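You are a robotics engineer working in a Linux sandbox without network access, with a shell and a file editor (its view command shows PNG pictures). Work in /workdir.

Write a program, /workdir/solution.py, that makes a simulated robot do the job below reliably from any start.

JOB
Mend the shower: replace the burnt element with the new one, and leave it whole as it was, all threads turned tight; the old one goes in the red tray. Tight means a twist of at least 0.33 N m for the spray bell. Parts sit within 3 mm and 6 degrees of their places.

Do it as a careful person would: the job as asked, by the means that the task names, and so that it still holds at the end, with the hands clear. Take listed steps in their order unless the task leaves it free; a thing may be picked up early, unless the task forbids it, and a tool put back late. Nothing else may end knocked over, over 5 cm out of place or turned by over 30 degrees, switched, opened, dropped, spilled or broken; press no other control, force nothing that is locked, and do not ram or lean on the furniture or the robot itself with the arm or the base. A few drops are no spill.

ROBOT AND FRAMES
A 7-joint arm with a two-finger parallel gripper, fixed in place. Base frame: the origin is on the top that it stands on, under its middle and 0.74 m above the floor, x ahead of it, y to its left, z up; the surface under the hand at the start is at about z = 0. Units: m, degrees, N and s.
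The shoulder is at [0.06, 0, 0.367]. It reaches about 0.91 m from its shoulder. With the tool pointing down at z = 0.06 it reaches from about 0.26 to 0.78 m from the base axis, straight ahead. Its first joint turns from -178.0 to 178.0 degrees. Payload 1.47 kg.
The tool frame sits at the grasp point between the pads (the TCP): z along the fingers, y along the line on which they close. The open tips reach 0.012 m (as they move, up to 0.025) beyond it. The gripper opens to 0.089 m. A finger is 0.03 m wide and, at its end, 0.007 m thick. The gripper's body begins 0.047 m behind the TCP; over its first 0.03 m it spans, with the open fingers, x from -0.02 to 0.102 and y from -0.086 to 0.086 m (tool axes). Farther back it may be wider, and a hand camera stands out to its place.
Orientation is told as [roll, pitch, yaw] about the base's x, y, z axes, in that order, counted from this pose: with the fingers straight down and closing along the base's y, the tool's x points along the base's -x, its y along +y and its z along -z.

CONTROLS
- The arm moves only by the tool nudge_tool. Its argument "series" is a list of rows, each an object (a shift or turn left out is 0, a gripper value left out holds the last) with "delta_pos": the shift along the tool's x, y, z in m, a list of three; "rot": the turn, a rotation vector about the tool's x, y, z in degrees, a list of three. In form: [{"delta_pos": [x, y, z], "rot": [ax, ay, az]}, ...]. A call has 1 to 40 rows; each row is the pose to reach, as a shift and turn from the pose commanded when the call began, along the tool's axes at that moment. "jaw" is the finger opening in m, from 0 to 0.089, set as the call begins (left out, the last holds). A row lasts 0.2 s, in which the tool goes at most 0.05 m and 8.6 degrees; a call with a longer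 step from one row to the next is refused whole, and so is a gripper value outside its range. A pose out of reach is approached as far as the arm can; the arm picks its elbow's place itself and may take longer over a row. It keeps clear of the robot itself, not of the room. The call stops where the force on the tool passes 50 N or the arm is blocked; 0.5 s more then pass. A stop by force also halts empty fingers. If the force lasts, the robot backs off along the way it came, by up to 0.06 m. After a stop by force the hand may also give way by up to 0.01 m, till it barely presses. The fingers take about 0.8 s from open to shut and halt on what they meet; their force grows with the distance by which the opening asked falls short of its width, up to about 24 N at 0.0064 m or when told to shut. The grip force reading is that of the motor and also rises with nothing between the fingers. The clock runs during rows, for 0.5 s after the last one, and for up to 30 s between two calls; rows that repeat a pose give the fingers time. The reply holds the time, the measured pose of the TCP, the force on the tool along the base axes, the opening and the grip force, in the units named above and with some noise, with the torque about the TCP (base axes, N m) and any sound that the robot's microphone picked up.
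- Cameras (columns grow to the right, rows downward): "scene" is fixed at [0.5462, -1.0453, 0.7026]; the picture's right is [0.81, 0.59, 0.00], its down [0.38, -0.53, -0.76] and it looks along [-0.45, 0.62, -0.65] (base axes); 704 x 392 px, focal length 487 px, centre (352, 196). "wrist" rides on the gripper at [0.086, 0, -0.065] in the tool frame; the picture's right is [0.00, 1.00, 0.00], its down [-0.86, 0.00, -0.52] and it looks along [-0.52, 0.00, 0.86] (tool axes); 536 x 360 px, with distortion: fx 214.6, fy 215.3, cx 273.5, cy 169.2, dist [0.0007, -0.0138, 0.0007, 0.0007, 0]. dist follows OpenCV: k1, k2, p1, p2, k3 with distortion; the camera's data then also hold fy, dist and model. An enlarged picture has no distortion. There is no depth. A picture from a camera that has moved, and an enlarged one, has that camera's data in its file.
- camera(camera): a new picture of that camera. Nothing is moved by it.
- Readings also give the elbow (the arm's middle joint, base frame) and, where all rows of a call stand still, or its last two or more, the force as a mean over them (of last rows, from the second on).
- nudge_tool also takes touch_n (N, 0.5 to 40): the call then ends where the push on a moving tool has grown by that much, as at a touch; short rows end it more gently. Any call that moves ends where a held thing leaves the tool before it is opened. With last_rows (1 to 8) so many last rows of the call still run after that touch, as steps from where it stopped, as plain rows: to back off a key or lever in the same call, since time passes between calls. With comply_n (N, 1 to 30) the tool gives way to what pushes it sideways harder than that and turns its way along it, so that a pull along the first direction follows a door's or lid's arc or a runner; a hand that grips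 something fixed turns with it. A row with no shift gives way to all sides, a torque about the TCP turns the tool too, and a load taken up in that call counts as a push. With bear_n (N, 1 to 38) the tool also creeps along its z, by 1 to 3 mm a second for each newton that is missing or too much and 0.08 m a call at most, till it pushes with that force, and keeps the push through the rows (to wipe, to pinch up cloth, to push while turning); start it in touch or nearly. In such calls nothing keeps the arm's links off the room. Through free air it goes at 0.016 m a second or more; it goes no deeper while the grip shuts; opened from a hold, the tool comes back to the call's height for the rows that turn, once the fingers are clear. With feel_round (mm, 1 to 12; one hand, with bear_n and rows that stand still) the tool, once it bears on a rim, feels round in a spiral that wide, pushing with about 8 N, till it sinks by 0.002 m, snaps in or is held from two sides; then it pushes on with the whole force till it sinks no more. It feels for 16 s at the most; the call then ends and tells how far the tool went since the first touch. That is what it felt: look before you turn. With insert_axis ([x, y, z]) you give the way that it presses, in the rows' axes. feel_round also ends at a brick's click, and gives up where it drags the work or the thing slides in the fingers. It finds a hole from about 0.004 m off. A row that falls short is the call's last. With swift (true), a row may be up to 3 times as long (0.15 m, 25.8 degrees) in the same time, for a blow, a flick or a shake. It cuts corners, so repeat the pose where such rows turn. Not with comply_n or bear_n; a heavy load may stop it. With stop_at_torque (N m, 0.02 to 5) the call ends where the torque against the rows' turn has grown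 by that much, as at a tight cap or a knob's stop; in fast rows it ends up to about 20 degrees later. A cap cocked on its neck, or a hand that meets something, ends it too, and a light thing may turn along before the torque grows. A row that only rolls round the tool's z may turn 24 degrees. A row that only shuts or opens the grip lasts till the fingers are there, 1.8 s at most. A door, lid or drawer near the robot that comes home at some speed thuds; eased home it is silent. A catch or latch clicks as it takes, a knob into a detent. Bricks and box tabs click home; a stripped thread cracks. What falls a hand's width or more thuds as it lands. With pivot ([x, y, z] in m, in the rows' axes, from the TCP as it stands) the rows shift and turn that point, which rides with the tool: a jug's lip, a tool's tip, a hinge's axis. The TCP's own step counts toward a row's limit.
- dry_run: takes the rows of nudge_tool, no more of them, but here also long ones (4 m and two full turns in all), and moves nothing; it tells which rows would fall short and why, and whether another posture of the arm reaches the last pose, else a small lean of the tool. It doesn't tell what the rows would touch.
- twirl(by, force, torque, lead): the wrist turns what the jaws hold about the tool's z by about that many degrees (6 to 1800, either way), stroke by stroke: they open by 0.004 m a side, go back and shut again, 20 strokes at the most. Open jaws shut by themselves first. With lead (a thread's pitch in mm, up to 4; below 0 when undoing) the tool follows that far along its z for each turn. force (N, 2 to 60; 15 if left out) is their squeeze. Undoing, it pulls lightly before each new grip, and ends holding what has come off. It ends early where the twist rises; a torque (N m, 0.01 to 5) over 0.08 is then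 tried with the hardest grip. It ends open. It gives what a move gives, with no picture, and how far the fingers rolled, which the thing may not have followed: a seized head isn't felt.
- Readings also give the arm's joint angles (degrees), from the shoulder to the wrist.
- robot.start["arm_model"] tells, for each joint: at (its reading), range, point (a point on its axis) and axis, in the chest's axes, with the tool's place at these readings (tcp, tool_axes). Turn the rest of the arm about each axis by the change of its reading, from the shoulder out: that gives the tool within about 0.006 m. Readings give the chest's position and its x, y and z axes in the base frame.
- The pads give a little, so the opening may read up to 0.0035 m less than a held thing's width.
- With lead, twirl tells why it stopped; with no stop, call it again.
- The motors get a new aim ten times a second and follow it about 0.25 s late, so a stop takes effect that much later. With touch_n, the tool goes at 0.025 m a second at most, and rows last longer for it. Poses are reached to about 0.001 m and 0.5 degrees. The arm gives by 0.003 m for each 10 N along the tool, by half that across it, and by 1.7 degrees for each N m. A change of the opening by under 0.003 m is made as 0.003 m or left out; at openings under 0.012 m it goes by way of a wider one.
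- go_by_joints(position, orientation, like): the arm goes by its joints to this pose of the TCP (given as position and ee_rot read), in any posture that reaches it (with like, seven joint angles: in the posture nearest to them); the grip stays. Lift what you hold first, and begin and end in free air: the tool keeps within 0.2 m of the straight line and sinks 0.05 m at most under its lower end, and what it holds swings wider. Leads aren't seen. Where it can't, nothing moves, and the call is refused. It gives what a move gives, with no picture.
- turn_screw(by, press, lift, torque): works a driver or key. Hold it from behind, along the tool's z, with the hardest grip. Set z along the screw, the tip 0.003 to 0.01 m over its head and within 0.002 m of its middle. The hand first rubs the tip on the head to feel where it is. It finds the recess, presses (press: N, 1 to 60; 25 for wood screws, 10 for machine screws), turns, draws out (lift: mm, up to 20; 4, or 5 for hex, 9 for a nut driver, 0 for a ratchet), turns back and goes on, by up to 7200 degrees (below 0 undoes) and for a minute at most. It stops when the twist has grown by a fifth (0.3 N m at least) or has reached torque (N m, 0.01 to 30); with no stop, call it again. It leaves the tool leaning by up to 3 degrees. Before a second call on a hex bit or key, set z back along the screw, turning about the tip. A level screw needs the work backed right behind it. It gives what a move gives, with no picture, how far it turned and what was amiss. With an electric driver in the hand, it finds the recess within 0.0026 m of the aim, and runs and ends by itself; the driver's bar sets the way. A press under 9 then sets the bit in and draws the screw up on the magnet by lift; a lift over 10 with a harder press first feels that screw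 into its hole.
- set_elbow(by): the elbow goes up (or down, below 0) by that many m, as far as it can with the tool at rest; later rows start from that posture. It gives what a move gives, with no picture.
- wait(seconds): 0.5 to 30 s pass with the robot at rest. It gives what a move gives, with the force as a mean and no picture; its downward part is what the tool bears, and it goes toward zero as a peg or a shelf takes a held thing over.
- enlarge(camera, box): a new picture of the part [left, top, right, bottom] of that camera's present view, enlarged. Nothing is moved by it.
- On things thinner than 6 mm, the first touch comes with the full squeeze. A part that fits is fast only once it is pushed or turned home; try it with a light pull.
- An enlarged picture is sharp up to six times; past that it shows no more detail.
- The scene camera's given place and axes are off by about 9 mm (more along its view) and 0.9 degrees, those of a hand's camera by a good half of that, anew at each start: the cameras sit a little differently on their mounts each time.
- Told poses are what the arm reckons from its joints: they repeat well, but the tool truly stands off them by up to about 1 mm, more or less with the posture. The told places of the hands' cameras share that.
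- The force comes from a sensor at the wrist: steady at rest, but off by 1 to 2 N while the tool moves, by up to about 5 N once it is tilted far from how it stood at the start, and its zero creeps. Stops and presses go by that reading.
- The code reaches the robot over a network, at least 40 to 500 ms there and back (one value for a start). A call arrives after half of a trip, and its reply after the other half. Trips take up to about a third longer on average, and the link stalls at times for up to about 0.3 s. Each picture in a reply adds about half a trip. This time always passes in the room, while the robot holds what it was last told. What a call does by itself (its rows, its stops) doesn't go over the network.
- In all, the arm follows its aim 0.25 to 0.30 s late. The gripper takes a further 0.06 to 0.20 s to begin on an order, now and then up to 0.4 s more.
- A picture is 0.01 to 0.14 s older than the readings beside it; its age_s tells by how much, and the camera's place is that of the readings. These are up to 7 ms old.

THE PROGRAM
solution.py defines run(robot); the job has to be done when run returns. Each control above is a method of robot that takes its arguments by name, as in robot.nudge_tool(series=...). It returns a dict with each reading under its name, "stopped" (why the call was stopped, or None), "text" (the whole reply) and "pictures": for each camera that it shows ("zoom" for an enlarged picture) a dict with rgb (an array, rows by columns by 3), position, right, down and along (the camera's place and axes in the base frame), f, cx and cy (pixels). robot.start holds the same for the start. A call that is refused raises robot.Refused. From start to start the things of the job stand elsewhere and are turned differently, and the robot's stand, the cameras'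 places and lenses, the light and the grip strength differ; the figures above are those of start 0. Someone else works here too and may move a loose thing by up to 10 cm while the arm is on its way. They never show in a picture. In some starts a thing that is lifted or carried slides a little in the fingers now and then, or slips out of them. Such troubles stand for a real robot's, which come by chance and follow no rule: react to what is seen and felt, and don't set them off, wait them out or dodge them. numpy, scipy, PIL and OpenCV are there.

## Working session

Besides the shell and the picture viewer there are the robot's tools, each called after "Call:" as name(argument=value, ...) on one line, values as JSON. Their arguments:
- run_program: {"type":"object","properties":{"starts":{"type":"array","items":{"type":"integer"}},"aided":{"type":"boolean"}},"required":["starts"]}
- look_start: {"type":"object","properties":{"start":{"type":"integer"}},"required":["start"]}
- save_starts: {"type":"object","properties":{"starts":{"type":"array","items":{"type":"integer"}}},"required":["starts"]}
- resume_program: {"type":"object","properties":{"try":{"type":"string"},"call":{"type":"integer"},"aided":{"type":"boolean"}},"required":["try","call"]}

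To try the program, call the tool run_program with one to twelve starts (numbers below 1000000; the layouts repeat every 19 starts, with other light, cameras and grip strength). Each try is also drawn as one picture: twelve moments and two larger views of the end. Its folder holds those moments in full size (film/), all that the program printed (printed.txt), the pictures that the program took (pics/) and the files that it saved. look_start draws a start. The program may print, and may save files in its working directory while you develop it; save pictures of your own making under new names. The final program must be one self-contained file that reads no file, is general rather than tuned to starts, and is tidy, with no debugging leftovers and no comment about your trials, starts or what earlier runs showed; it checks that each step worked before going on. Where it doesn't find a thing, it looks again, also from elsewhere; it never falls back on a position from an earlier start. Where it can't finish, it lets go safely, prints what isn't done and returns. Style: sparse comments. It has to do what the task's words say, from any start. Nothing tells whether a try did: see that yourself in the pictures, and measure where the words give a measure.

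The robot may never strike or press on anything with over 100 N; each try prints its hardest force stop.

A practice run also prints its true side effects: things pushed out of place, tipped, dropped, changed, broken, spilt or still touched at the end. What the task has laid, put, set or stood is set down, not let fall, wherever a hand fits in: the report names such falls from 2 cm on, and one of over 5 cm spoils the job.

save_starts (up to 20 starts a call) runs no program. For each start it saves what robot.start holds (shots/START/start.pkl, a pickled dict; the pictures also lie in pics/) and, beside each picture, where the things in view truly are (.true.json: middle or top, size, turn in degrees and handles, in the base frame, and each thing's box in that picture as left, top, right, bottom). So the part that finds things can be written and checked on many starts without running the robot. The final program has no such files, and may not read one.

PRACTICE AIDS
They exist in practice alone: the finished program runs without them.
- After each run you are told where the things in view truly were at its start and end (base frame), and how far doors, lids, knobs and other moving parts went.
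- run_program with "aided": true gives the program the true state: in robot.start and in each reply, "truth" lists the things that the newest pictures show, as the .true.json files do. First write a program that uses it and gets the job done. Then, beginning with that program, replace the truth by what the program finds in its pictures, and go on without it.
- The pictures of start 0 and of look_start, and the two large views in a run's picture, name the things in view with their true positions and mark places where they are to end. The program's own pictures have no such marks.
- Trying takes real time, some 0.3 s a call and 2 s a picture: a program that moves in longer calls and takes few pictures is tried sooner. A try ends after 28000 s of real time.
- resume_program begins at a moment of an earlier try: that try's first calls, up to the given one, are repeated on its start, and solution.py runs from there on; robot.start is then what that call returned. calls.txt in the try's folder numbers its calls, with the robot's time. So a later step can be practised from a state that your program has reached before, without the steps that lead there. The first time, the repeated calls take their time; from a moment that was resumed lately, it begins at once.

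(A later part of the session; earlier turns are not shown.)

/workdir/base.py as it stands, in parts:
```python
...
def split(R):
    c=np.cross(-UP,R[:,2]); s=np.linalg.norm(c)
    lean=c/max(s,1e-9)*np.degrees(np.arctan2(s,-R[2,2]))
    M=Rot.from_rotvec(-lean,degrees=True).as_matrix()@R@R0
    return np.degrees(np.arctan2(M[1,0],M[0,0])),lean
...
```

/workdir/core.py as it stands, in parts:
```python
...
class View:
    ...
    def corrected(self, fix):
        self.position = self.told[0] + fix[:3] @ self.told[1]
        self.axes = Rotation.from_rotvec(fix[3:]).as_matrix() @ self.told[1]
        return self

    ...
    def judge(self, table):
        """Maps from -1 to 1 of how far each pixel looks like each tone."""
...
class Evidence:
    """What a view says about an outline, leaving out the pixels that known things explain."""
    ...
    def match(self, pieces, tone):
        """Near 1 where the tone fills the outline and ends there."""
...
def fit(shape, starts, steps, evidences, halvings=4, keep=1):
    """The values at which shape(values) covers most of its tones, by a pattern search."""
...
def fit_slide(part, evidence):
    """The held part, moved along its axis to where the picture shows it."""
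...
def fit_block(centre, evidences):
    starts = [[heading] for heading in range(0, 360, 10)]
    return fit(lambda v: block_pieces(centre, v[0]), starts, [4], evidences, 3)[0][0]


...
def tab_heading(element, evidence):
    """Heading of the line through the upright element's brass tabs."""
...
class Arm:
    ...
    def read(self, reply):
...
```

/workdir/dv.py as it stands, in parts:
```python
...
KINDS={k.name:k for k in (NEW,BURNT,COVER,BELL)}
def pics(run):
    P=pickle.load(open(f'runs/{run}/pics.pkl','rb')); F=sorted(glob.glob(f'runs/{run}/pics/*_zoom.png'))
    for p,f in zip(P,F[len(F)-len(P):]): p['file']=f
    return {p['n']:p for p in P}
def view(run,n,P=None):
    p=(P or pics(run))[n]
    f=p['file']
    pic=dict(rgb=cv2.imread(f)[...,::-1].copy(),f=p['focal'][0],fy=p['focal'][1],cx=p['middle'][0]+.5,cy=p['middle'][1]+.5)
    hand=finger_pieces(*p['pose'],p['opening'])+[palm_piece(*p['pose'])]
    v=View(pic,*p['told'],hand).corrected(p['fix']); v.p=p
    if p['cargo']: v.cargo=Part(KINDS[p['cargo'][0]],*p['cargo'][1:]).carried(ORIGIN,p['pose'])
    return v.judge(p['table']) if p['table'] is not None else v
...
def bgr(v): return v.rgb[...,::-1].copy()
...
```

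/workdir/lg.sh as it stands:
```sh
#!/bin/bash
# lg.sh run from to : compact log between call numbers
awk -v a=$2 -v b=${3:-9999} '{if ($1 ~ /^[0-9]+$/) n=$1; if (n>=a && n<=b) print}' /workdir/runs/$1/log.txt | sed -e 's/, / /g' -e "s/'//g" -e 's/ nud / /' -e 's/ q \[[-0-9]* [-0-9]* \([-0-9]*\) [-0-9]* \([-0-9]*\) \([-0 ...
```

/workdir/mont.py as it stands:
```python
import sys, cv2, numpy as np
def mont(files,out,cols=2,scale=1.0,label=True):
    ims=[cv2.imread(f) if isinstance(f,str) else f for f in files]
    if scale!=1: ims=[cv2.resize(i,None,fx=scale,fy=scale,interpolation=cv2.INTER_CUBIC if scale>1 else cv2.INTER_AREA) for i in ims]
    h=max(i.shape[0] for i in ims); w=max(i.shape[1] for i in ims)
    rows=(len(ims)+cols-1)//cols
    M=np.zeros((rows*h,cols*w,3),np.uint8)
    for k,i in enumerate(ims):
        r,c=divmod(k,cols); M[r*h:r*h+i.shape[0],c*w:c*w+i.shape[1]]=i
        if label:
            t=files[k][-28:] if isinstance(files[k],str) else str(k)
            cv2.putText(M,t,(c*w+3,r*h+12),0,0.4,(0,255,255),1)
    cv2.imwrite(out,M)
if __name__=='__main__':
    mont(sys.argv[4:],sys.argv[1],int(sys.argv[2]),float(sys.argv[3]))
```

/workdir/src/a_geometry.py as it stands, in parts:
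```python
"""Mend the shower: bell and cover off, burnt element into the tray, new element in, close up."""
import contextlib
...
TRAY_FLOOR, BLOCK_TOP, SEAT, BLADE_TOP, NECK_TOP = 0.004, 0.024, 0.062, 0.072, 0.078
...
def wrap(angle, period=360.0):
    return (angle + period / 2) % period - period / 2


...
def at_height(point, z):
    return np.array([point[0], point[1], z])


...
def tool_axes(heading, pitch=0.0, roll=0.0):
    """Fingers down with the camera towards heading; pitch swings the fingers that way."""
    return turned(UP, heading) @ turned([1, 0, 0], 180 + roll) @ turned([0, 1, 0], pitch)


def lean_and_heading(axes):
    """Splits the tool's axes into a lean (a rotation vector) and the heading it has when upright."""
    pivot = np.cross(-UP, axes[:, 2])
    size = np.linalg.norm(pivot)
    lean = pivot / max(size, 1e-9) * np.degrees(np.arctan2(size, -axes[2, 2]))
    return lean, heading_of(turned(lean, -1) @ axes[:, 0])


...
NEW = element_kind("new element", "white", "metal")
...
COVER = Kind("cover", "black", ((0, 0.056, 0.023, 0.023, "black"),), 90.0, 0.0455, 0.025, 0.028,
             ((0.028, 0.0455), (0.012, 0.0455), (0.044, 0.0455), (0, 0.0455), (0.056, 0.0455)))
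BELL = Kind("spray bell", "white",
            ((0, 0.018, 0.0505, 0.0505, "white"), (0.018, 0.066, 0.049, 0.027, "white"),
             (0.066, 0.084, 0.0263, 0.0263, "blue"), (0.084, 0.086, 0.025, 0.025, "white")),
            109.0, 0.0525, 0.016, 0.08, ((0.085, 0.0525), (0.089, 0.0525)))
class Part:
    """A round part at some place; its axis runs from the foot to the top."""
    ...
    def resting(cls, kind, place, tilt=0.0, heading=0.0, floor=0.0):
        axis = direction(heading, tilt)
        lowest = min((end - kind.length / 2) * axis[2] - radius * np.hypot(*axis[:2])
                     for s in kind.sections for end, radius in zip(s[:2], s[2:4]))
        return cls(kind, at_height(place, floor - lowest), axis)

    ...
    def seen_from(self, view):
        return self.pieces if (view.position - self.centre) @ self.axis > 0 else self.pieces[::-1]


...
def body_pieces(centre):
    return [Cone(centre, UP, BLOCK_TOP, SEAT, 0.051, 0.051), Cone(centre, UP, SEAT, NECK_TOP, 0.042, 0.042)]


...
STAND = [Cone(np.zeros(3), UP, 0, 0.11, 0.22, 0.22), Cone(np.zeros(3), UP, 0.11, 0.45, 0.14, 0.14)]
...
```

```bash
cd /workdir && python3 - <<'E'
from dv import *
run='015_start14'; P=pics(run); ims=[]
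for n,p in P.items():
    if 160<=n<=236:
        t=p['truth'].get('heating chamber cover'); print(n,t['centre'],t['yaw'],t['tilt'])
        if n in (167,176,180,182,200,202,212,216,218):
            im=bgr(view(run,n,P)); im=np.uint8(255*(im/255.)**0.5); cv2.putText(im,f'n{n}',(5,350),0,0.8,(0,0,255),2); ims.append(im)
mont(ims,'v/a.png',3,0.8)
for d in sorted(glob.glob('runs/015_*')):
    P=pics(d[5:]); t=P[list(P)[-1]]['truth']; t0=P[list(P)[0]]['truth']
    print(d,[(k[:3],t[k]['centre'],t[k]['yaw'],t[k]['tilt']) for k in ('new element','heating chamber cover')],t0['spray bell']['centre'],t0['spray bell']['yaw'])
E
for s in 1 12 14; do W=330 ./lg.sh 015_start$s 143 148 | grep -A4 "fit_slide" | cut -c1-120,135-330;  grep calibrate runs/015_start$s/log.txt | tail -1; done; ls runs/015_start14/film
```

```text
163 [-0.033, -0.4, 0.023] -1.0 90
164 [-0.033, -0.4, 0.023] -1.0 90
166 [-0.033, -0.4, 0.023] -1.0 90
176 [-0.017, -0.404, 0.023] 108.0 90
179 [-0.017, -0.404, 0.023] 108.0 90
180 [-0.017, -0.404, 0.023] 108.0 90
182 [-0.017, -0.404, 0.023] 108.0 90
199 [0.248, -0.565, 0.023] 109.0 90
200 [0.248, -0.565, 0.023] 109.0 90
202 [0.248, -0.565, 0.023] 109.0 90
212 [0.141, -0.642, 0.023] 97.0 90
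215 [0.141, -0.642, 0.023] 97.0 90
216 [0.141, -0.642, 0.023] 97.0 90
218 [0.141, -0.642, 0.023] 97.0 90
230 [0.155, -0.641, 0.028] 19.0 0
233 [0.155, -0.641, 0.028] 19.0 0
234 [0.155, -0.641, 0.028] 19.0 0
236 [0.155, -0.641, 0.028] 19.0 0
runs/015_start1 [('new', [0.184, -0.382, 0.086], -48.0, 0), ('hea', [0.184, -0.383, 0.09], -45.0, 0)] [0.184, -0.382, 0.105] -45.0
runs/015_start10 [('new', [0.573, 0.276, 0.086], -137.0, 0), ('hea', [0.573, 0.276, 0.09], -138.0, 0)] [0.573, 0.276, 0.105] -135.0
runs/015_start12 [('new', [0.149, -0.417, 0.086], -48.0, 0), ('hea', [-0.091, -0.335, 0.028], -45.0, 0)] [0.149, -0.417, 0.105] -45.0
runs/015_start13 [('new', [0.184, -0.382, 0.086], 136.0, 0), ('hea', [0.184, -0.383, 0.09], -45.0, 0)] [0.184, -0.382, 0.105] -45.0
runs/015_start14 [('new', [0.255, -0.382, 0.086], -48.0, 0), ('hea', [0.255, -0.383, 0.09], 20.0, 0)] [0.255, -0.382, 0.105] -45.0
runs/015_start15 [('new', [0.219, -0.417, 0.086], -46.0, 0), ('hea', [0.219, -0.417, 0.09], -45.0, 0)] [0.219, -0.417, 0.105] -45.0
runs/015_start16 [('new', [0.5, -0.24, 0.086], 1.0, 0), ('hea', [0.501, -0.241, 0.09], 0.0, 0)] [0.5, -0.24, 0.105] 0.0
runs/015_start17 [('new', [0.149, -0.417, 0.086], -47.0, 0), ('hea', [0.148, -0.418, 0.09], -45.0, 0)] [0.149, -0.417, 0.105] -45.0
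runs/015_start18 [('new', [0.29, -0.346, 0.086], -47.0, 0), ('hea', [0.29, -0.347, 0.09], -44.0, 0)] [0.29, -0.346, 0.105] -45.0
runs/015_start2 [('new', [0.219, -0.346, 0.086], 138.0, 0), ('hea', [0.219, -0.347, 0.09], -45.0, 0)] [0.219, -0.346, 0.105] -45.0
runs/015_start3 [('new', [0.29, -0.346, 0.086], -45.0, 0), ('hea', [0.29, -0.348, 0.09], -45.0, 0)] [0.29, -0.346, 0.105] -45.0
runs/015_start5 [('new', [0.219, -0.417, 0.086], -46.0, 0), ('hea', [0.219, -0.418, 0.09], -45.0, 0)] [0.219, -0.417, 0.105] -45.0
<< fit_slide <new element [ 184.2 -381.8  129. ] t0 h69>
145 264.5 8 {touch_n: 4} [0.1851 -0.3821 0.1331] [0.2 0.0 131.8] F [0.1 0.4 0.1] T -0.01 o 0.0244 q -45,19,29,-38 
146 266.7 10 {touch_n: 4} [0.1846 -0.3825 0.121] [0.2 0.0 131.8] F [0.0 -0.1 1.1] T 0.0 o 0.0244 q -42,23,27,-40 S 7: tonded pose now lies on the rows line as far along as the tool got
147 270.8 3 {bear_n: 8 feel_round: 4} [0.1843 -0.3825 0.1128] [0.0 0.2 132.3] F [-0.41 1.15 6.63] T -0.02 o 0.0244 q -40: it sank and bears again or is held from two sides the tool went since the first touch: [0.0 0.0 -0.0083]
>> let_go 0.0300
<< calibrate ([-0.0038 -0.0007 -0.0023 -0.0041 -0.0008 -0.0015],[ 0.1846 -0.3818  0.148 ])
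<< fit_slide <new element [ 149.4 -417.2  127.3] t0 h-154>
145 261.7 7 {touch_n: 4} [0.1487 -0.4168 0.134] [-0.2 0.2 134.4] F [0.1 -0.3 -0.1] T -0.01 o 0.0245 q -52,31,34,-55 
146 263.6 10 {touch_n: 4} [0.1489 -0.4164 0.1205] [0.1 -0.1 134.3] F [0.4 0.0 0.9] T 0.0 o 0.0245 q -49,34,32,-57 S 7: tanded pose now lies on the rows line as far along as the tool got
147 274.6 3 {bear_n: 8 feel_round: 4} [0.1483 -0.4167 0.1116] [-0.7 1.0 136.7] F [0.15 0.63 7.33] T -0.01 o 0.0245 q -45: it sank and bears again or is held from two sides the tool went since the first touch: [-0.0006 0.0 -0.0088]
>> let_go 0.0300
<< calibrate ([ 0.0025 -0.0021  0.0085 -0.0045  0.0004  0.0002],[ 0.1492 -0.4168  0.148 ])
<< fit_slide <new element [ 254.3 -382.   129. ] t0 h62>
144 260.4 8 {touch_n: 4} [0.2544 -0.3821 0.133] [0.1 0.1 133.4] F [-0.1 0.5 -0.2] T -0.02 o 0.0243 q 0,0,29,-16 
145 262.2 10 {touch_n: 4} [0.2545 -0.3825 0.121] [0.1 0.1 133.4] F [-0.5 0.5 0.2] T -0.01 o 0.0243 q 0,0,27,-16 S 7: touded pose now lies on the rows line as far along as the tool got
146 273.6 3 {bear_n: 8 feel_round: 4} [0.2557 -0.383 0.1123] [0.8 0.7 137.3] F [-0.09 1.18 6.85] T -0.02 o 0.0243 q 0,0, sank and bears again or is held from two sides the tool went since the first touch: [0.0009 -0.0002 -0.0089]
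>> let_go 0.0300
<< calibrate ([-0.0026 -0.0023  0.0086 -0.0082  0.0034  0.0015],[ 0.2542 -0.3825  0.148 ])
00_0s.png
01_29s.png
02_52s.png
03_81s.png
04_118s.png
05_155s.png
06_210s.png
07_260s.png
08_323s.png
09_401s.png
10_495s.png
11_605s.png
```

View /workdir/v/a.png

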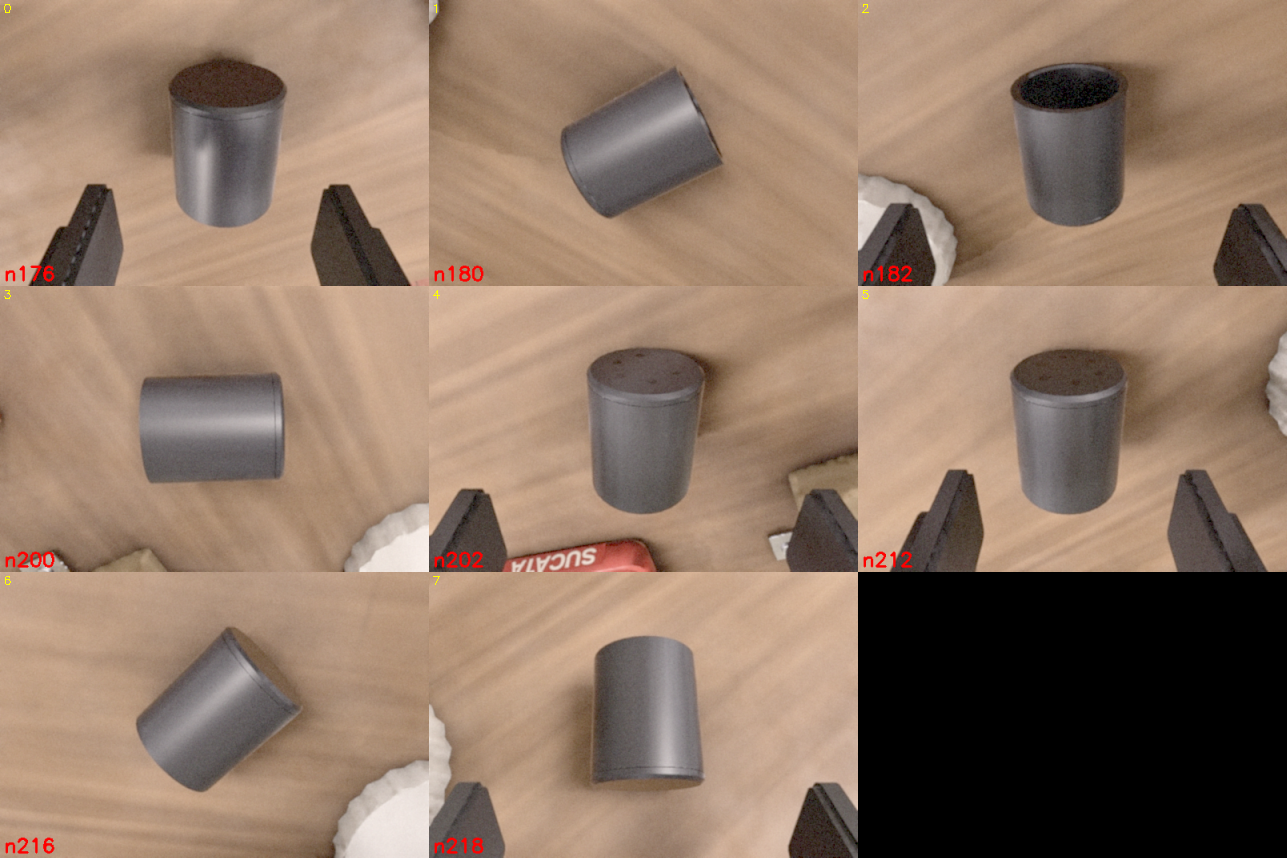

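```bash
cd /workdir && cat > t_head.py <<'E'
from dv import *
import re,sys
for d in sorted(glob.glob('runs/015_*'))+sorted(glob.glob('runs/014_*')):
    run=d[5:]; P=pics(run); L=open(d+'/log.txt').read()
    t0=P[list(P)[0]]['truth'].get('spray bell')
    m=re.findall(r'<< (?:blade_heading (\S+)|fit_blade \(.*?\],(.*?),)',L)
    if not m or not t0: continue
    yaw=t0['yaw']; b=float(m[-1][0] or m[-1][1])
    cal=re.findall(r'<< calibrate \(\[(.*?)\],\[(.*?)\]',L)[-1]; fix=np.array(cal[0].split(),float); c=at_height(np.array(cal[1].split(),float),0)
    wide=[view(run,n,P) for n,p in P.items() if not p['args']][:4]; wide=wide[1:] if run[2]=='5' else wide[:3]
    tab=list(P.values())[-1]['table']
    wide=[v.corrected(fix).judge(tab) for v in wide]
    known=body_pieces(c)+Part.resting(BELL,c,floor=SEAT).pieces+STAND
    blk=fit_block(c,[Evidence(v,known) for v in wide])
    bv=[p for p in P.values() if p['args'] and p['args'][1]==0.05][-1]
    rel=wrap(lean_and_heading(bv['pose'][1])[1]-yaw,180)
    o=''
    for n,p in P.items():
        if p['cargo'] and p['cargo'][0]=='new element' and p['args']:
            v=view(run,n,P); t=p['truth']['new element']; h=lean_and_heading(p['pose'][1])[1]
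            e=fit_slide(v.cargo,Evidence(v))
            try: th=tab_heading(e,Evidence(v))
            except Setback: th=np.nan
            off=(np.array(t['centre'])-v.cargo.centre)@tool_axes(h)*1000
            o=f"true twist in hand {wrap(t['yaw']-h,180):5.1f} seen {wrap(th-h,180):5.1f} off {off.round(1)}"
    print(f"{run:12s} blade err {wrap(b-yaw,180):5.1f} (view {rel:4.0f}) block err {wrap(blk-yaw,180):5.1f}",o)
E
python3 t_head.py
```

```text
015_start1   blade err  -3.0 (view  -27) block err   0.0 true twist in hand  -1.2 seen   1.2 off [-0.7 -0.4  0. ]
015_start10  blade err  -3.0 (view  -17) block err   0.0 true twist in hand   0.2 seen  -0.8 off [-0.3 -0.9  0. ]
015_start12  blade err  -0.8 (view  -33) block err   0.0 true twist in hand  -5.4 seen  -5.9 off [-0.4  0.2 -0.7]
015_start13  blade err   0.8 (view  -27) block err   1.0 true twist in hand   0.4 seen   0.4 off [0.2 0.1 0. ]
015_start14  blade err  -1.5 (view  -18) block err   0.0 true twist in hand  -6.5 seen  -6.4 off [-0.9 -0.5  0. ]
015_start15  blade err   0.8 (view  -24) block err   1.0 true twist in hand  -1.7 seen  -0.6 off [-0.8  0.3 -0.8]
015_start16  blade err  -0.8 (view  -29) block err  -1.0 true twist in hand   1.9 seen   2.3 off [-0.7 -0.3  0. ]
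015_start17  blade err  -0.8 (view  -33) block err   0.0 true twist in hand  -1.2 seen  -0.4 off [-0.8 -0.4 -0.2]
015_start18  blade err  -2.2 (view  -11) block err   0.0 true twist in hand   0.0 seen  -0.5 off [-0.7 -0.2 -0.3]
015_start2   blade err   0.0 (view  -20) block err   0.0 true twist in hand   2.1 seen   0.5 off [-1.   0.3 -0.5]
015_start3   blade err  -1.5 (view  -11) block err   0.0 true twist in hand   1.5 seen   1.0 off [ 0.3  0.5 -0.1]
015_start5   blade err  -2.2 (view  -24) block err   0.0 true twist in hand   0.2 seen  -0.6 off [-0.1  0.1  0.1]
014_start0   blade err  -0.8 (view  -27) block err   0.0 true twist in hand   0.6 seen   1.0 off [ 0.4 -0.4  0.2]
014_start1   blade err  -1.5 (view  -27) block err   1.0 
014_start10  blade err  -3.8 (view  -17) block err   0.0 
014_start11  blade err  -2.2 (view  -20) block err   0.0 
014_start2   blade err   0.0 (view  -20) block err   0.0 
014_start4   blade err  -1.5 (view  -30) block err   0.0 true twist in hand  -0.3 seen   0.0 off [-1.3  0.7  3.3]
014_start5   blade err  -3.8 (view  -24) block err   0.0 
014_start6   blade err  -3.0 (view  -17) block err   0.0 true twist in hand   1.1 seen   0.9 off [-0.6 -0.2 -0.2]
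014_start7   blade err  -1.5 (view  -20) block err   0.0 true twist in hand   1.4 seen  -0.7 off [-0.1  0.1  0.2]
014_start8   blade err   0.0 (view  -32) block err   1.0 true twist in hand   0.3 seen   0.7 off [-0.7 -0.6 -0.2]
014_start9   blade err  -0.8 (view  -16) block err   0.0 true twist in hand   0.1 seen   0.4 off [-0.4 -1.3  0. ]
```

```bash
cd /workdir && cat > t_dims.py <<'E'
from dv import *
import dataclasses,re
D={NEW:[],COVER:[]}
for d in sorted(glob.glob('runs/015_*')):
    run=d[5:]; P=pics(run); L=open(d+'/log.txt').read().split('\n')
    for i,l in enumerate(L):
        m=re.match(r'>> close_on <(new element|cover) \[(.*?)\] t0',l)
        if m:
            n=[int(x.split()[0]) for x in L[max(0,i-8):i] if ' enlarge ' in x]
            if n:
                v=view(run,n[-1],P); k=KINDS[m[1]]; t=v.p['truth']['new element' if k is NEW else 'heating chamber cover']
                D[k].append((v,np.array(t['centre']),np.array(m[2].split(),float)/1000))
def test(k,k2):
    E=[];S=0
    for v,t,c in D[k]:
        ev=Evidence(v); val,sc=fit(lambda x:Part.resting(k2,x).seen_from(v),[c[:2]],[0.001,0.001],[ev],3)
        E.append(((at_height(val,0)-at_height(t,0))@tool_axes(lean_and_heading(v.p['pose'][1])[1]))[:2]*1000); S+=sc
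    print(k.name,k2.sections[-2:],np.mean(E,0).round(2),np.std(E,0).round(2),round(S/len(E)),len(E))
test(NEW,NEW)
for r,top in ((0.012,0.012),(0.012,0.011),(0.0115,0.0115)):
    test(NEW,dataclasses.replace(NEW,sections=NEW.sections[:2]+((0.0445,0.048,r,top,'white'),)))
test(COVER,COVER)
for r,top,h in ((0.023,0.021,0.054),(0.0227,0.0215,0.0545),(0.0225,0.021,0.054)):
    test(COVER,dataclasses.replace(COVER,sections=((0,h,r,r,'black'),(h,0.056,r,top,'black'))))
E
python3 t_dims.py
```

```text
new element ((0.0135, 0.0445, 0.012, 0.012, 'metal'), (0.0445, 0.048, 0.0125, 0.0125, 'white')) [ 0.88 -0.02] [0.52 0.25] 10077 12
new element ((0.0135, 0.0445, 0.012, 0.012, 'metal'), (0.0445, 0.048, 0.012, 0.012, 'white')) [ 0.68 -0.07] [0.54 0.25] 9924 12
new element ((0.0135, 0.0445, 0.012, 0.012, 'metal'), (0.0445, 0.048, 0.012, 0.011, 'white')) [ 0.38 -0.09] [0.55 0.26] 9591 12
new element ((0.0135, 0.0445, 0.012, 0.012, 'metal'), (0.0445, 0.048, 0.0115, 0.0115, 'white')) [ 0.49 -0.07] [0.55 0.27] 9623 12
cover ((0, 0.056, 0.023, 0.023, 'black'),) [-0.48  0.18] [0.6 0.4] 14805 11
cover ((0, 0.054, 0.023, 0.023, 'black'), (0.054, 0.056, 0.023, 0.021, 'black')) [-0.48  0.24] [0.71 0.35] 15589 11
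cover ((0, 0.0545, 0.0227, 0.0227, 'black'), (0.0545, 0.056, 0.0227, 0.0215, 'black')) [-0.17  0.1 ] [0.73 0.38] 15805 11
cover ((0, 0.054, 0.0225, 0.0225, 'black'), (0.054, 0.056, 0.0225, 0.021, 'black')) [0.12 0.11] [0.64 0.36] 16243 11
```

```bash
cd /workdir && cat build.sh && cat src/a_geometry.py src/b_vision.py
```

```text
#!/bin/bash
cd /workdir; cat src/[a-e]_*.py > core.py
if [ "$1" = final ]; then cp core.py solution.py; else cat core.py src/z_dev.py $1 > solution.py; fi
python3 -c "import solution" && wc -l core.py
"""Mend the shower: bell and cover off, burnt element into the tray, new element in, close up."""
import contextlib
import functools
import itertools
from dataclasses import dataclass

import cv2
import numpy as np
from scipy.optimize import least_squares
from scipy.spatial.transform import Rotation

UP = np.array([0.0, 0.0, 1.0])
SHOULDER = np.array([0.06, 0.0, 0.367])
WRIST_REACH = 0.635
OPEN = 0.089
SLIDE = 0.012       # room left under a carried part, in case it slides in the fingers

TRAY_FLOOR, BLOCK_TOP, SEAT, BLADE_TOP, NECK_TOP = 0.004, 0.024, 0.062, 0.072, 0.078
LEAD = 0.003        # of the bell's thread, a turn
STROKE = 280.0      # degrees that the wrist turns the bell in one grip
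TWIST_WANTED, TWIST_ENOUGH = 0.46, 0.38


class Setback(Exception):
    """A step didn't work out; it can be tried again after a new look."""


class Slipped(Setback):
    def __init__(self, part):
        super().__init__(f"the {part.kind.name} slipped out of the fingers")
        self.part = part


# ---------------------------------------------------------------- geometry

def wrap(angle, period=360.0):
    return (angle + period / 2) % period - period / 2


def turned(axis, angle):
    return Rotation.from_rotvec(np.multiply(axis, angle), degrees=True).as_matrix()


def direction(heading, tilt=90.0):
    h, t = np.radians([heading, tilt])
    return np.array([np.cos(h) * np.sin(t), np.sin(h) * np.sin(t), np.cos(t)])


def heading_of(vector):
    return np.degrees(np.arctan2(vector[1], vector[0]))


def outward(point):
    return heading_of(point[:2] - SHOULDER[:2])


def at_height(point, z):
    return np.array([point[0], point[1], z])


def apart(a, b):
    return np.hypot(a[0] - b[0], a[1] - b[1])


def tool_axes(heading, pitch=0.0, roll=0.0):
    """Fingers down with the camera towards heading; pitch swings the fingers that way."""
    return turned(UP, heading) @ turned([1, 0, 0], 180 + roll) @ turned([0, 1, 0], pitch)


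def lean_and_heading(axes):
    """Splits the tool's axes into a lean (a rotation vector) and the heading it has when upright."""
    pivot = np.cross(-UP, axes[:, 2])
    size = np.linalg.norm(pivot)
    lean = pivot / max(size, 1e-9) * np.degrees(np.arctan2(size, -axes[2, 2]))
    return lean, heading_of(turned(lean, -1) @ axes[:, 0])


def spin_of(position, axes):
    """How far the wrist is turned from the middle of its range."""
    return wrap(lean_and_heading(axes)[1] - outward(position))


def angle_between(a, b):
    return np.degrees(np.arccos(np.clip((np.trace(a.T @ b) - 1) / 2, -1, 1)))


class Box:
    SIGNS = np.array(list(itertools.product((-1, 1), repeat=3)))

    def __init__(self, origin, axes, spans, tone=None):
        spans = np.array(spans, float)
        self.centre = origin + axes @ spans.mean(1)
        self.axes, self.half, self.tone = axes, np.abs(spans[:, 1] - spans[:, 0]) / 2, tone

    def outline(self):
        if self.half.max() > 0.1:
            return self.skin(0.03)
        return self.centre + (self.SIGNS * self.half) @ self.axes.T

    def skin(self, spacing):
        ticks = [np.linspace(-1, 1, int(np.ceil(2 * h / spacing)) + 1) for h in self.half]
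        grid = np.stack(np.meshgrid(*ticks), -1).reshape(-1, 3)
        return self.centre + (grid[np.abs(grid).max(1) == 1] * self.half) @ self.axes.T

    def distance(self, points):
        excess = np.abs((points - self.centre) @ self.axes) - self.half
        return np.linalg.norm(np.maximum(excess, 0), axis=-1) + np.minimum(excess.max(-1), 0)


class Cone:
    CIRCLE = np.array([direction(h)[:2] for h in range(0, 360, 10)])

    def __init__(self, origin, axis, low, high, low_radius, high_radius, tone=None):
        self.origin, self.axis, self.tone = origin, axis, tone
        self.ends, self.radii = (low, high), (low_radius, high_radius)

    def outline(self):
        x, y, z = self.axis
        h = np.arctan2(y, x)
        ring = self.CIRCLE @ [[-np.sin(h), np.cos(h), 0],
                              [np.cos(h) * z, np.sin(h) * z, -np.hypot(x, y)]]
        return np.vstack([self.origin + self.axis * end + radius * ring
                          for end, radius in zip(self.ends, self.radii)])

    def distance(self, points):
        offset = points - self.origin
        along = offset @ self.axis
        side = np.sqrt(np.maximum((offset ** 2).sum(-1) - along ** 2, 0))
        side -= np.interp(along, self.ends, self.radii)
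        end = np.maximum(self.ends[0] - along, along - self.ends[1])
        return np.hypot(np.maximum(side, 0), np.maximum(end, 0)) + np.minimum(np.maximum(side, end), 0)


@dataclass(frozen=True)
class Kind:
    """A round part. Sections run from the foot up: (low, high, radius, radius, tone)."""
    name: str
    tone: str
    sections: tuple
    lying_tilt: float
    width: float        # where it is gripped from above
    grip_depth: float   # of the fingertips below its top
    waist: float        # height at which it is gripped to be turned over
    holds: tuple        # (height, width) of the grips across it as it lies, the best first

    @property
    def length(self):
        return self.sections[-1][1]

    @property
    def radius(self):
        return self.sections[0][2]


def element_kind(name, body, coil):
    sections = ((0, 0.0135, 0.016, 0.016, body), (0.0135, 0.0445, 0.012, 0.012, coil),
                (0.0445, 0.048, 0.0125, 0.0125, body))
    holds = ((0.033, 0.0245), (0.039, 0.0245), (0.006, 0.032), (0.046, 0.0245), (0, 0.032), (-0.006, 0.032))
    return Kind(name, body, sections, 95.5, 0.0245, 0.024, 0.026, holds)


NEW = element_kind("new element", "white", "metal")
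BURNT = element_kind("burnt element", "charred", "charred")
COVER = Kind("cover", "black", ((0, 0.056, 0.023, 0.023, "black"),), 90.0, 0.0455, 0.025, 0.028,
             ((0.028, 0.0455), (0.012, 0.0455), (0.044, 0.0455), (0, 0.0455), (0.056, 0.0455)))
BELL = Kind("spray bell", "white",
            ((0, 0.018, 0.0505, 0.0505, "white"), (0.018, 0.066, 0.049, 0.027, "white"),
             (0.066, 0.084, 0.0263, 0.0263, "blue"), (0.084, 0.086, 0.025, 0.025, "white")),
            109.0, 0.0525, 0.016, 0.08, ((0.085, 0.0525), (0.089, 0.0525)))


class Part:
    """A round part at some place; its axis runs from the foot to the top."""

    def __init__(self, kind, centre, axis=UP):
        self.kind, self.centre, self.axis = kind, np.array(centre, float), axis
        self.foot = self.centre - axis * kind.length / 2
        self.top = self.centre + axis * kind.length / 2
        self.tilt = np.degrees(np.arccos(np.clip(axis[2], -1, 1)))
        self.pieces = [Cone(self.foot, axis, *section) for section in kind.sections]

    @classmethod
    def resting(cls, kind, place, tilt=0.0, heading=0.0, floor=0.0):
        axis = direction(heading, tilt)
        lowest = min((end - kind.length / 2) * axis[2] - radius * np.hypot(*axis[:2])
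                     for s in kind.sections for end, radius in zip(s[:2], s[2:4]))
        return cls(kind, at_height(place, floor - lowest), axis)

    def carried(self, start, end):
        """Where the part is once the hand that holds it has gone from one pose to another."""
        turn = end[1] @ start[1].T
        return Part(self.kind, end[0] + turn @ (self.centre - start[0]), turn @ self.axis)

    def seen_from(self, view):
        return self.pieces if (view.position - self.centre) @ self.axis > 0 else self.pieces[::-1]


class Tray:
    def __init__(self, x, y, heading):
        self.centre, self.axes = np.array([x, y, 0.0]), turned(UP, heading)
        self.pieces = [Box(self.centre, self.axes, [(-0.059, 0.059), (-0.049, 0.049), (0, 0.022)], "red")]


def block_pieces(centre, heading):
    """The block under the shower, with its lugs, the wires and the pipe."""
    axes = turned(UP, heading)
    return [Box(centre, axes, [(-0.093, 0.093), (-0.012, 0.012), (0, 0.005)]),
            Box(centre, axes, [(-0.07, 0.07), (-0.06, 0.06), (0, BLOCK_TOP)], "tan"),
            Box(centre, axes, [(0.012, 0.055), (0.04, 0.097), (0, 0.04)]),
            Cone(centre + 0.045 * UP, axes[:, 1], 0.04, 0.094, 0.011, 0.011, "white")]


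def body_pieces(centre):
    return [Cone(centre, UP, BLOCK_TOP, SEAT, 0.051, 0.051), Cone(centre, UP, SEAT, NECK_TOP, 0.042, 0.042)]


def leaflet_pieces(x, y, heading):
    """The leaflet's leaning face and the foot behind it; heading runs along its lower edge."""
    axes = turned(UP, heading)
    edge = np.array([x, y, 0.0])
    return [Box(edge, axes, [(-0.21, 0.21), (0.02, 0.19), (0, 0.02)]),
            Box(edge, axes @ turned([1, 0, 0], 61), [(-0.21, 0.21), (0, 0.304), (-0.003, 0)], "paper")]


STAND = [Cone(np.zeros(3), UP, 0, 0.11, 0.22, 0.22), Cone(np.zeros(3), UP, 0.11, 0.45, 0.14, 0.14)]


def tip_reach(opening):
    """How far the fingertips stand beyond the TCP."""
    return np.sqrt(0.055 ** 2 - (opening / 2 - 0.009) ** 2) - 0.0299


def finger_pieces(position, axes, opening):
    tip, inner = tip_reach(opening), opening / 2
    steps = ((0, 0.02, 0.007), (0.02, 0.045, 0.015), (0.045, 0.08, 0.042))
    return [Box(position, axes, [(-0.015, 0.015), (side * inner, side * (inner + thick)), (tip - back, tip - front)])
            for side in (-1, 1) for front, back, thick in steps]


def palm_piece(position, axes):
    return Box(position, axes, [(-0.0375, 0.0375), (-0.052, 0.052), (-0.15, -0.055)])


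# ---------------------------------------------------------------- pictures

def ramp(value, low, high):
    return np.clip((value - low) / (high - low) * 2 - 1, -1, 1)


class View:
    """A picture with its camera's place. Colours are judged against the table's."""

    def __init__(self, picture, position, axes, hand=()):
        self.rgb = picture["rgb"]
        self.focal = np.array([picture["f"], picture.get("fy", picture["f"])])
        self.middle = np.array([picture["cx"], picture["cy"]]) - 0.5
        self.size = np.array(self.rgb.shape[1::-1])
        self.told = np.array(position, float), np.array(axes, float)
        self.position, self.axes = self.told
        self.hand = list(hand)
        self.tones = {}

    def corrected(self, fix):
        self.position = self.told[0] + fix[:3] @ self.told[1]
        self.axes = Rotation.from_rotvec(fix[3:]).as_matrix() @ self.told[1]
        return self

    def depth(self, points):
        return (points - self.position) @ self.axes[2]

    def project(self, points):
        local = (points - self.position) @ self.axes.T
        return self.middle + self.focal * local[..., :2] / np.maximum(local[..., 2:], 1e-3)

    def on_level(self, pixels, z):
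        flat = (np.asarray(pixels, float) - self.middle) / self.focal
        rays = flat @ self.axes[:2] + self.axes[2]
        return self.position + rays * (z - self.position[2]) / np.minimum(rays[..., 2:], -1e-3)

    def scale(self, point):
        return self.focal[0] / max(self.depth(point), 0.02)

    def within_reach(self):
        """The pixels that look at the level of the table where the arm works."""
        places = self.on_level(np.dstack(np.meshgrid(*map(np.arange, self.size))), 0)
        reach = np.linalg.norm((places - SHOULDER)[..., :2], axis=-1)
        return (reach > 0.3) & (reach < 0.8)

    def log_colours(self):
        red, green, blue = cv2.split(np.log(cv2.GaussianBlur(self.rgb.astype(np.float32), (0, 0), 0.8) + 6))
        return np.dstack([red - green, blue - green, green])

    def table_colour(self, within):
        """The commonest warm colour among the pixels chosen."""
        colours = self.log_colours()[within]
        colours = colours[colours[:, 0] - colours[:, 1] > 0.25]
        counts, reds, blues = np.histogram2d(*colours[:, :2].T, 60, [(-0.2, 1.0), (-1.0, 0.2)])
        i, j = np.unravel_index(cv2.GaussianBlur(counts, (0, 0), 1.5).argmax(), counts.shape)
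        return np.median(colours[np.hypot(*(colours[:, :2] - [reds[i], blues[j]]).T) < 0.08], 0)

    def judge(self, table):
        """Maps from -1 to 1 of how far each pixel looks like each tone."""
        red, blue, light = cv2.split(self.log_colours() - np.float32(table))
        grey, hue = (blue - red) / 0.63, red + 0.9 * blue
        plain = (np.abs(grey) < 0.25) & (np.abs(hue) < 0.06)
        if plain.mean() > 0.15:
            light = light - np.clip(np.median(light[plain]), -0.5, 0.5)
            grey = grey - np.median(grey[plain])
        pale = np.minimum(ramp(grey, 0.15, 0.5), ramp(-np.abs(hue), -0.3, -0.15))
        bright = np.minimum(ramp(grey + 0.6 * light, 0.45, 0.95), pale)
        black = ramp(grey - light, 0.9, 1.5)
        paper = np.minimum(ramp(np.minimum(grey, 1) + light, 1.1, 1.4), ramp(-np.abs(hue), -0.16, -0.06))
        self.tones = {
            "white": np.minimum(0.65 * pale + 0.35 * bright, ramp(light, -1.3, -0.7)),
            "paper": np.maximum(cv2.morphologyEx(paper, cv2.MORPH_CLOSE, np.ones((5, 5))), -0.3),
            "metal": 0.1 + 0.3 * pale,
            "black": black,
            "charred": np.maximum(black, np.minimum(pale, ramp(-light, -0.4, 0.0))),
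            "blue": ramp(grey, 1.0, 1.4),
            "red": ramp(hue, 0.15, 0.35),
            "tan": np.minimum(ramp(0.1 * light - hue, 0.03, 0.11), ramp(-grey, -0.7, -0.4)),
            "brass": ramp(-grey, -0.5, 0.0),
            "table": np.minimum(ramp(-np.abs(grey + 0.1), -0.7, -0.5), ramp(-np.abs(hue), -0.16, -0.1))}
        return self

    def hull(self, piece):
        points = piece.outline()
        points = points[self.depth(points) > 0.015]
        return cv2.convexHull(self.project(points).astype(np.float32))[:, 0] if len(points) else None

    def covered(self, pieces, margin=0.0):
        mask = np.zeros(self.rgb.shape[:2], np.uint8)
        for piece in pieces:
            hull = self.hull(piece)
            if hull is not None:
                corners = np.round(hull).astype(np.int32)
                cv2.fillConvexPoly(mask, corners, 1)
                rim = int(2 * margin * self.scale(piece.outline().mean(0)))
                cv2.polylines(mask, [corners], True, 1, int(np.clip(rim, 1, 40)))
        return mask > 0


class Evidence:
    """What a view says about an outline, leaving out the pixels that known things explain."""

    def __init__(self, view, known=(), margin=0.003):
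        self.view = view
        self.open = ~(view.covered(known, margin) | view.covered(view.hand, 0.002))
        self.tones = {name: tone * self.open for name, tone in view.tones.items()}

    def draw(self, pieces, border=0):
        """The pieces' numbers, painted in their order, and the part of the picture that they fill."""
        hulls = [self.view.hull(piece) for piece in pieces]
        seen = [hull for hull in hulls if hull is not None] or [np.zeros((1, 2))]
        low = np.clip(np.vstack(seen).min(0) - border, 0, self.view.size - 1).astype(int)
        high = np.clip(np.vstack(seen).max(0) + border + 2, low + 1, self.view.size).astype(int)
        labels = np.zeros((high - low)[::-1], np.uint8)
        for number, hull in enumerate(hulls, 1):
            if hull is not None:
                cv2.fillConvexPoly(labels, np.round((hull - low) * 16).astype(np.int32), number, shift=4)
        return labels, np.s_[low[1]:high[1], low[0]:high[0]]

    def score(self, pieces):
        labels, window = self.draw(pieces)
        return sum(float(self.tones[piece.tone][window][labels == number].sum())
                   for number, piece in enumerate(pieces, 1) if piece.tone)

    def match(self, pieces, tone):
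        """Near 1 where the tone fills the outline and ends there."""
        border = max(2, int(0.004 * self.view.scale(pieces[0].outline().mean(0))))
        labels, window = self.draw(pieces, border)
        inside = np.isin(labels, [n for n, piece in enumerate(pieces, 1) if piece.tone == tone])
        around = (cv2.distanceTransform(np.uint8(labels == 0), cv2.DIST_L2, 3) <= border) & (labels == 0)
        if inside.sum() < 20 or not around.any():
            return 0.0
        whole = cv2.contourArea(cv2.convexHull(np.vstack([self.view.hull(piece) for piece in pieces])))
        values = self.tones[tone][window]
        return float(values[inside].mean() - values[around].mean()) / 2 * min(1, 1.3 * (labels > 0).sum() / whole)

    def blobs(self, tone, z, least, most):
        """Places at height z of the patches of a tone whose area lies between least and most."""
        _, _, stats, middles = cv2.connectedComponentsWithStats(np.uint8(self.tones[tone] > 0))
        places = self.view.on_level(middles[1:], z)
        areas = stats[1:, 4] * (self.view.depth(places) / self.view.focal[0]) ** 2
        near = np.hypot(*(places - SHOULDER)[:, :2].T) < 1.0
        return list(places[near & (areas > least) & (areas < most) & (stats[1:, 4] > 8)])


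def fit(shape, starts, steps, evidences, halvings=4, keep=1):
    """The values at which shape(values) covers most of its tones, by a pattern search."""
    def score(values):
        pieces = shape(values)
        return sum(evidence.score(pieces) for evidence in evidences)

    moves = [move for move in itertools.product((-1, 0, 1), repeat=len(steps)) if 0 < np.abs(move).sum() <= 2]
    moves = np.array(sorted(moves, key=lambda move: np.abs(move).sum())) * steps
    results = []
    for values in sorted(np.array(starts, float), key=score)[-keep:]:
        best = score(values)
        for level in range(halvings):
            for _ in range(8):
                before = best
                for move in moves / 2 ** level:
                    if (trial := score(values + move)) > best:
                        values, best = values + move, trial
                if best == before:
                    break
        results.append((best, values))
    return max(results, key=lambda result: result[0])[::-1]
```

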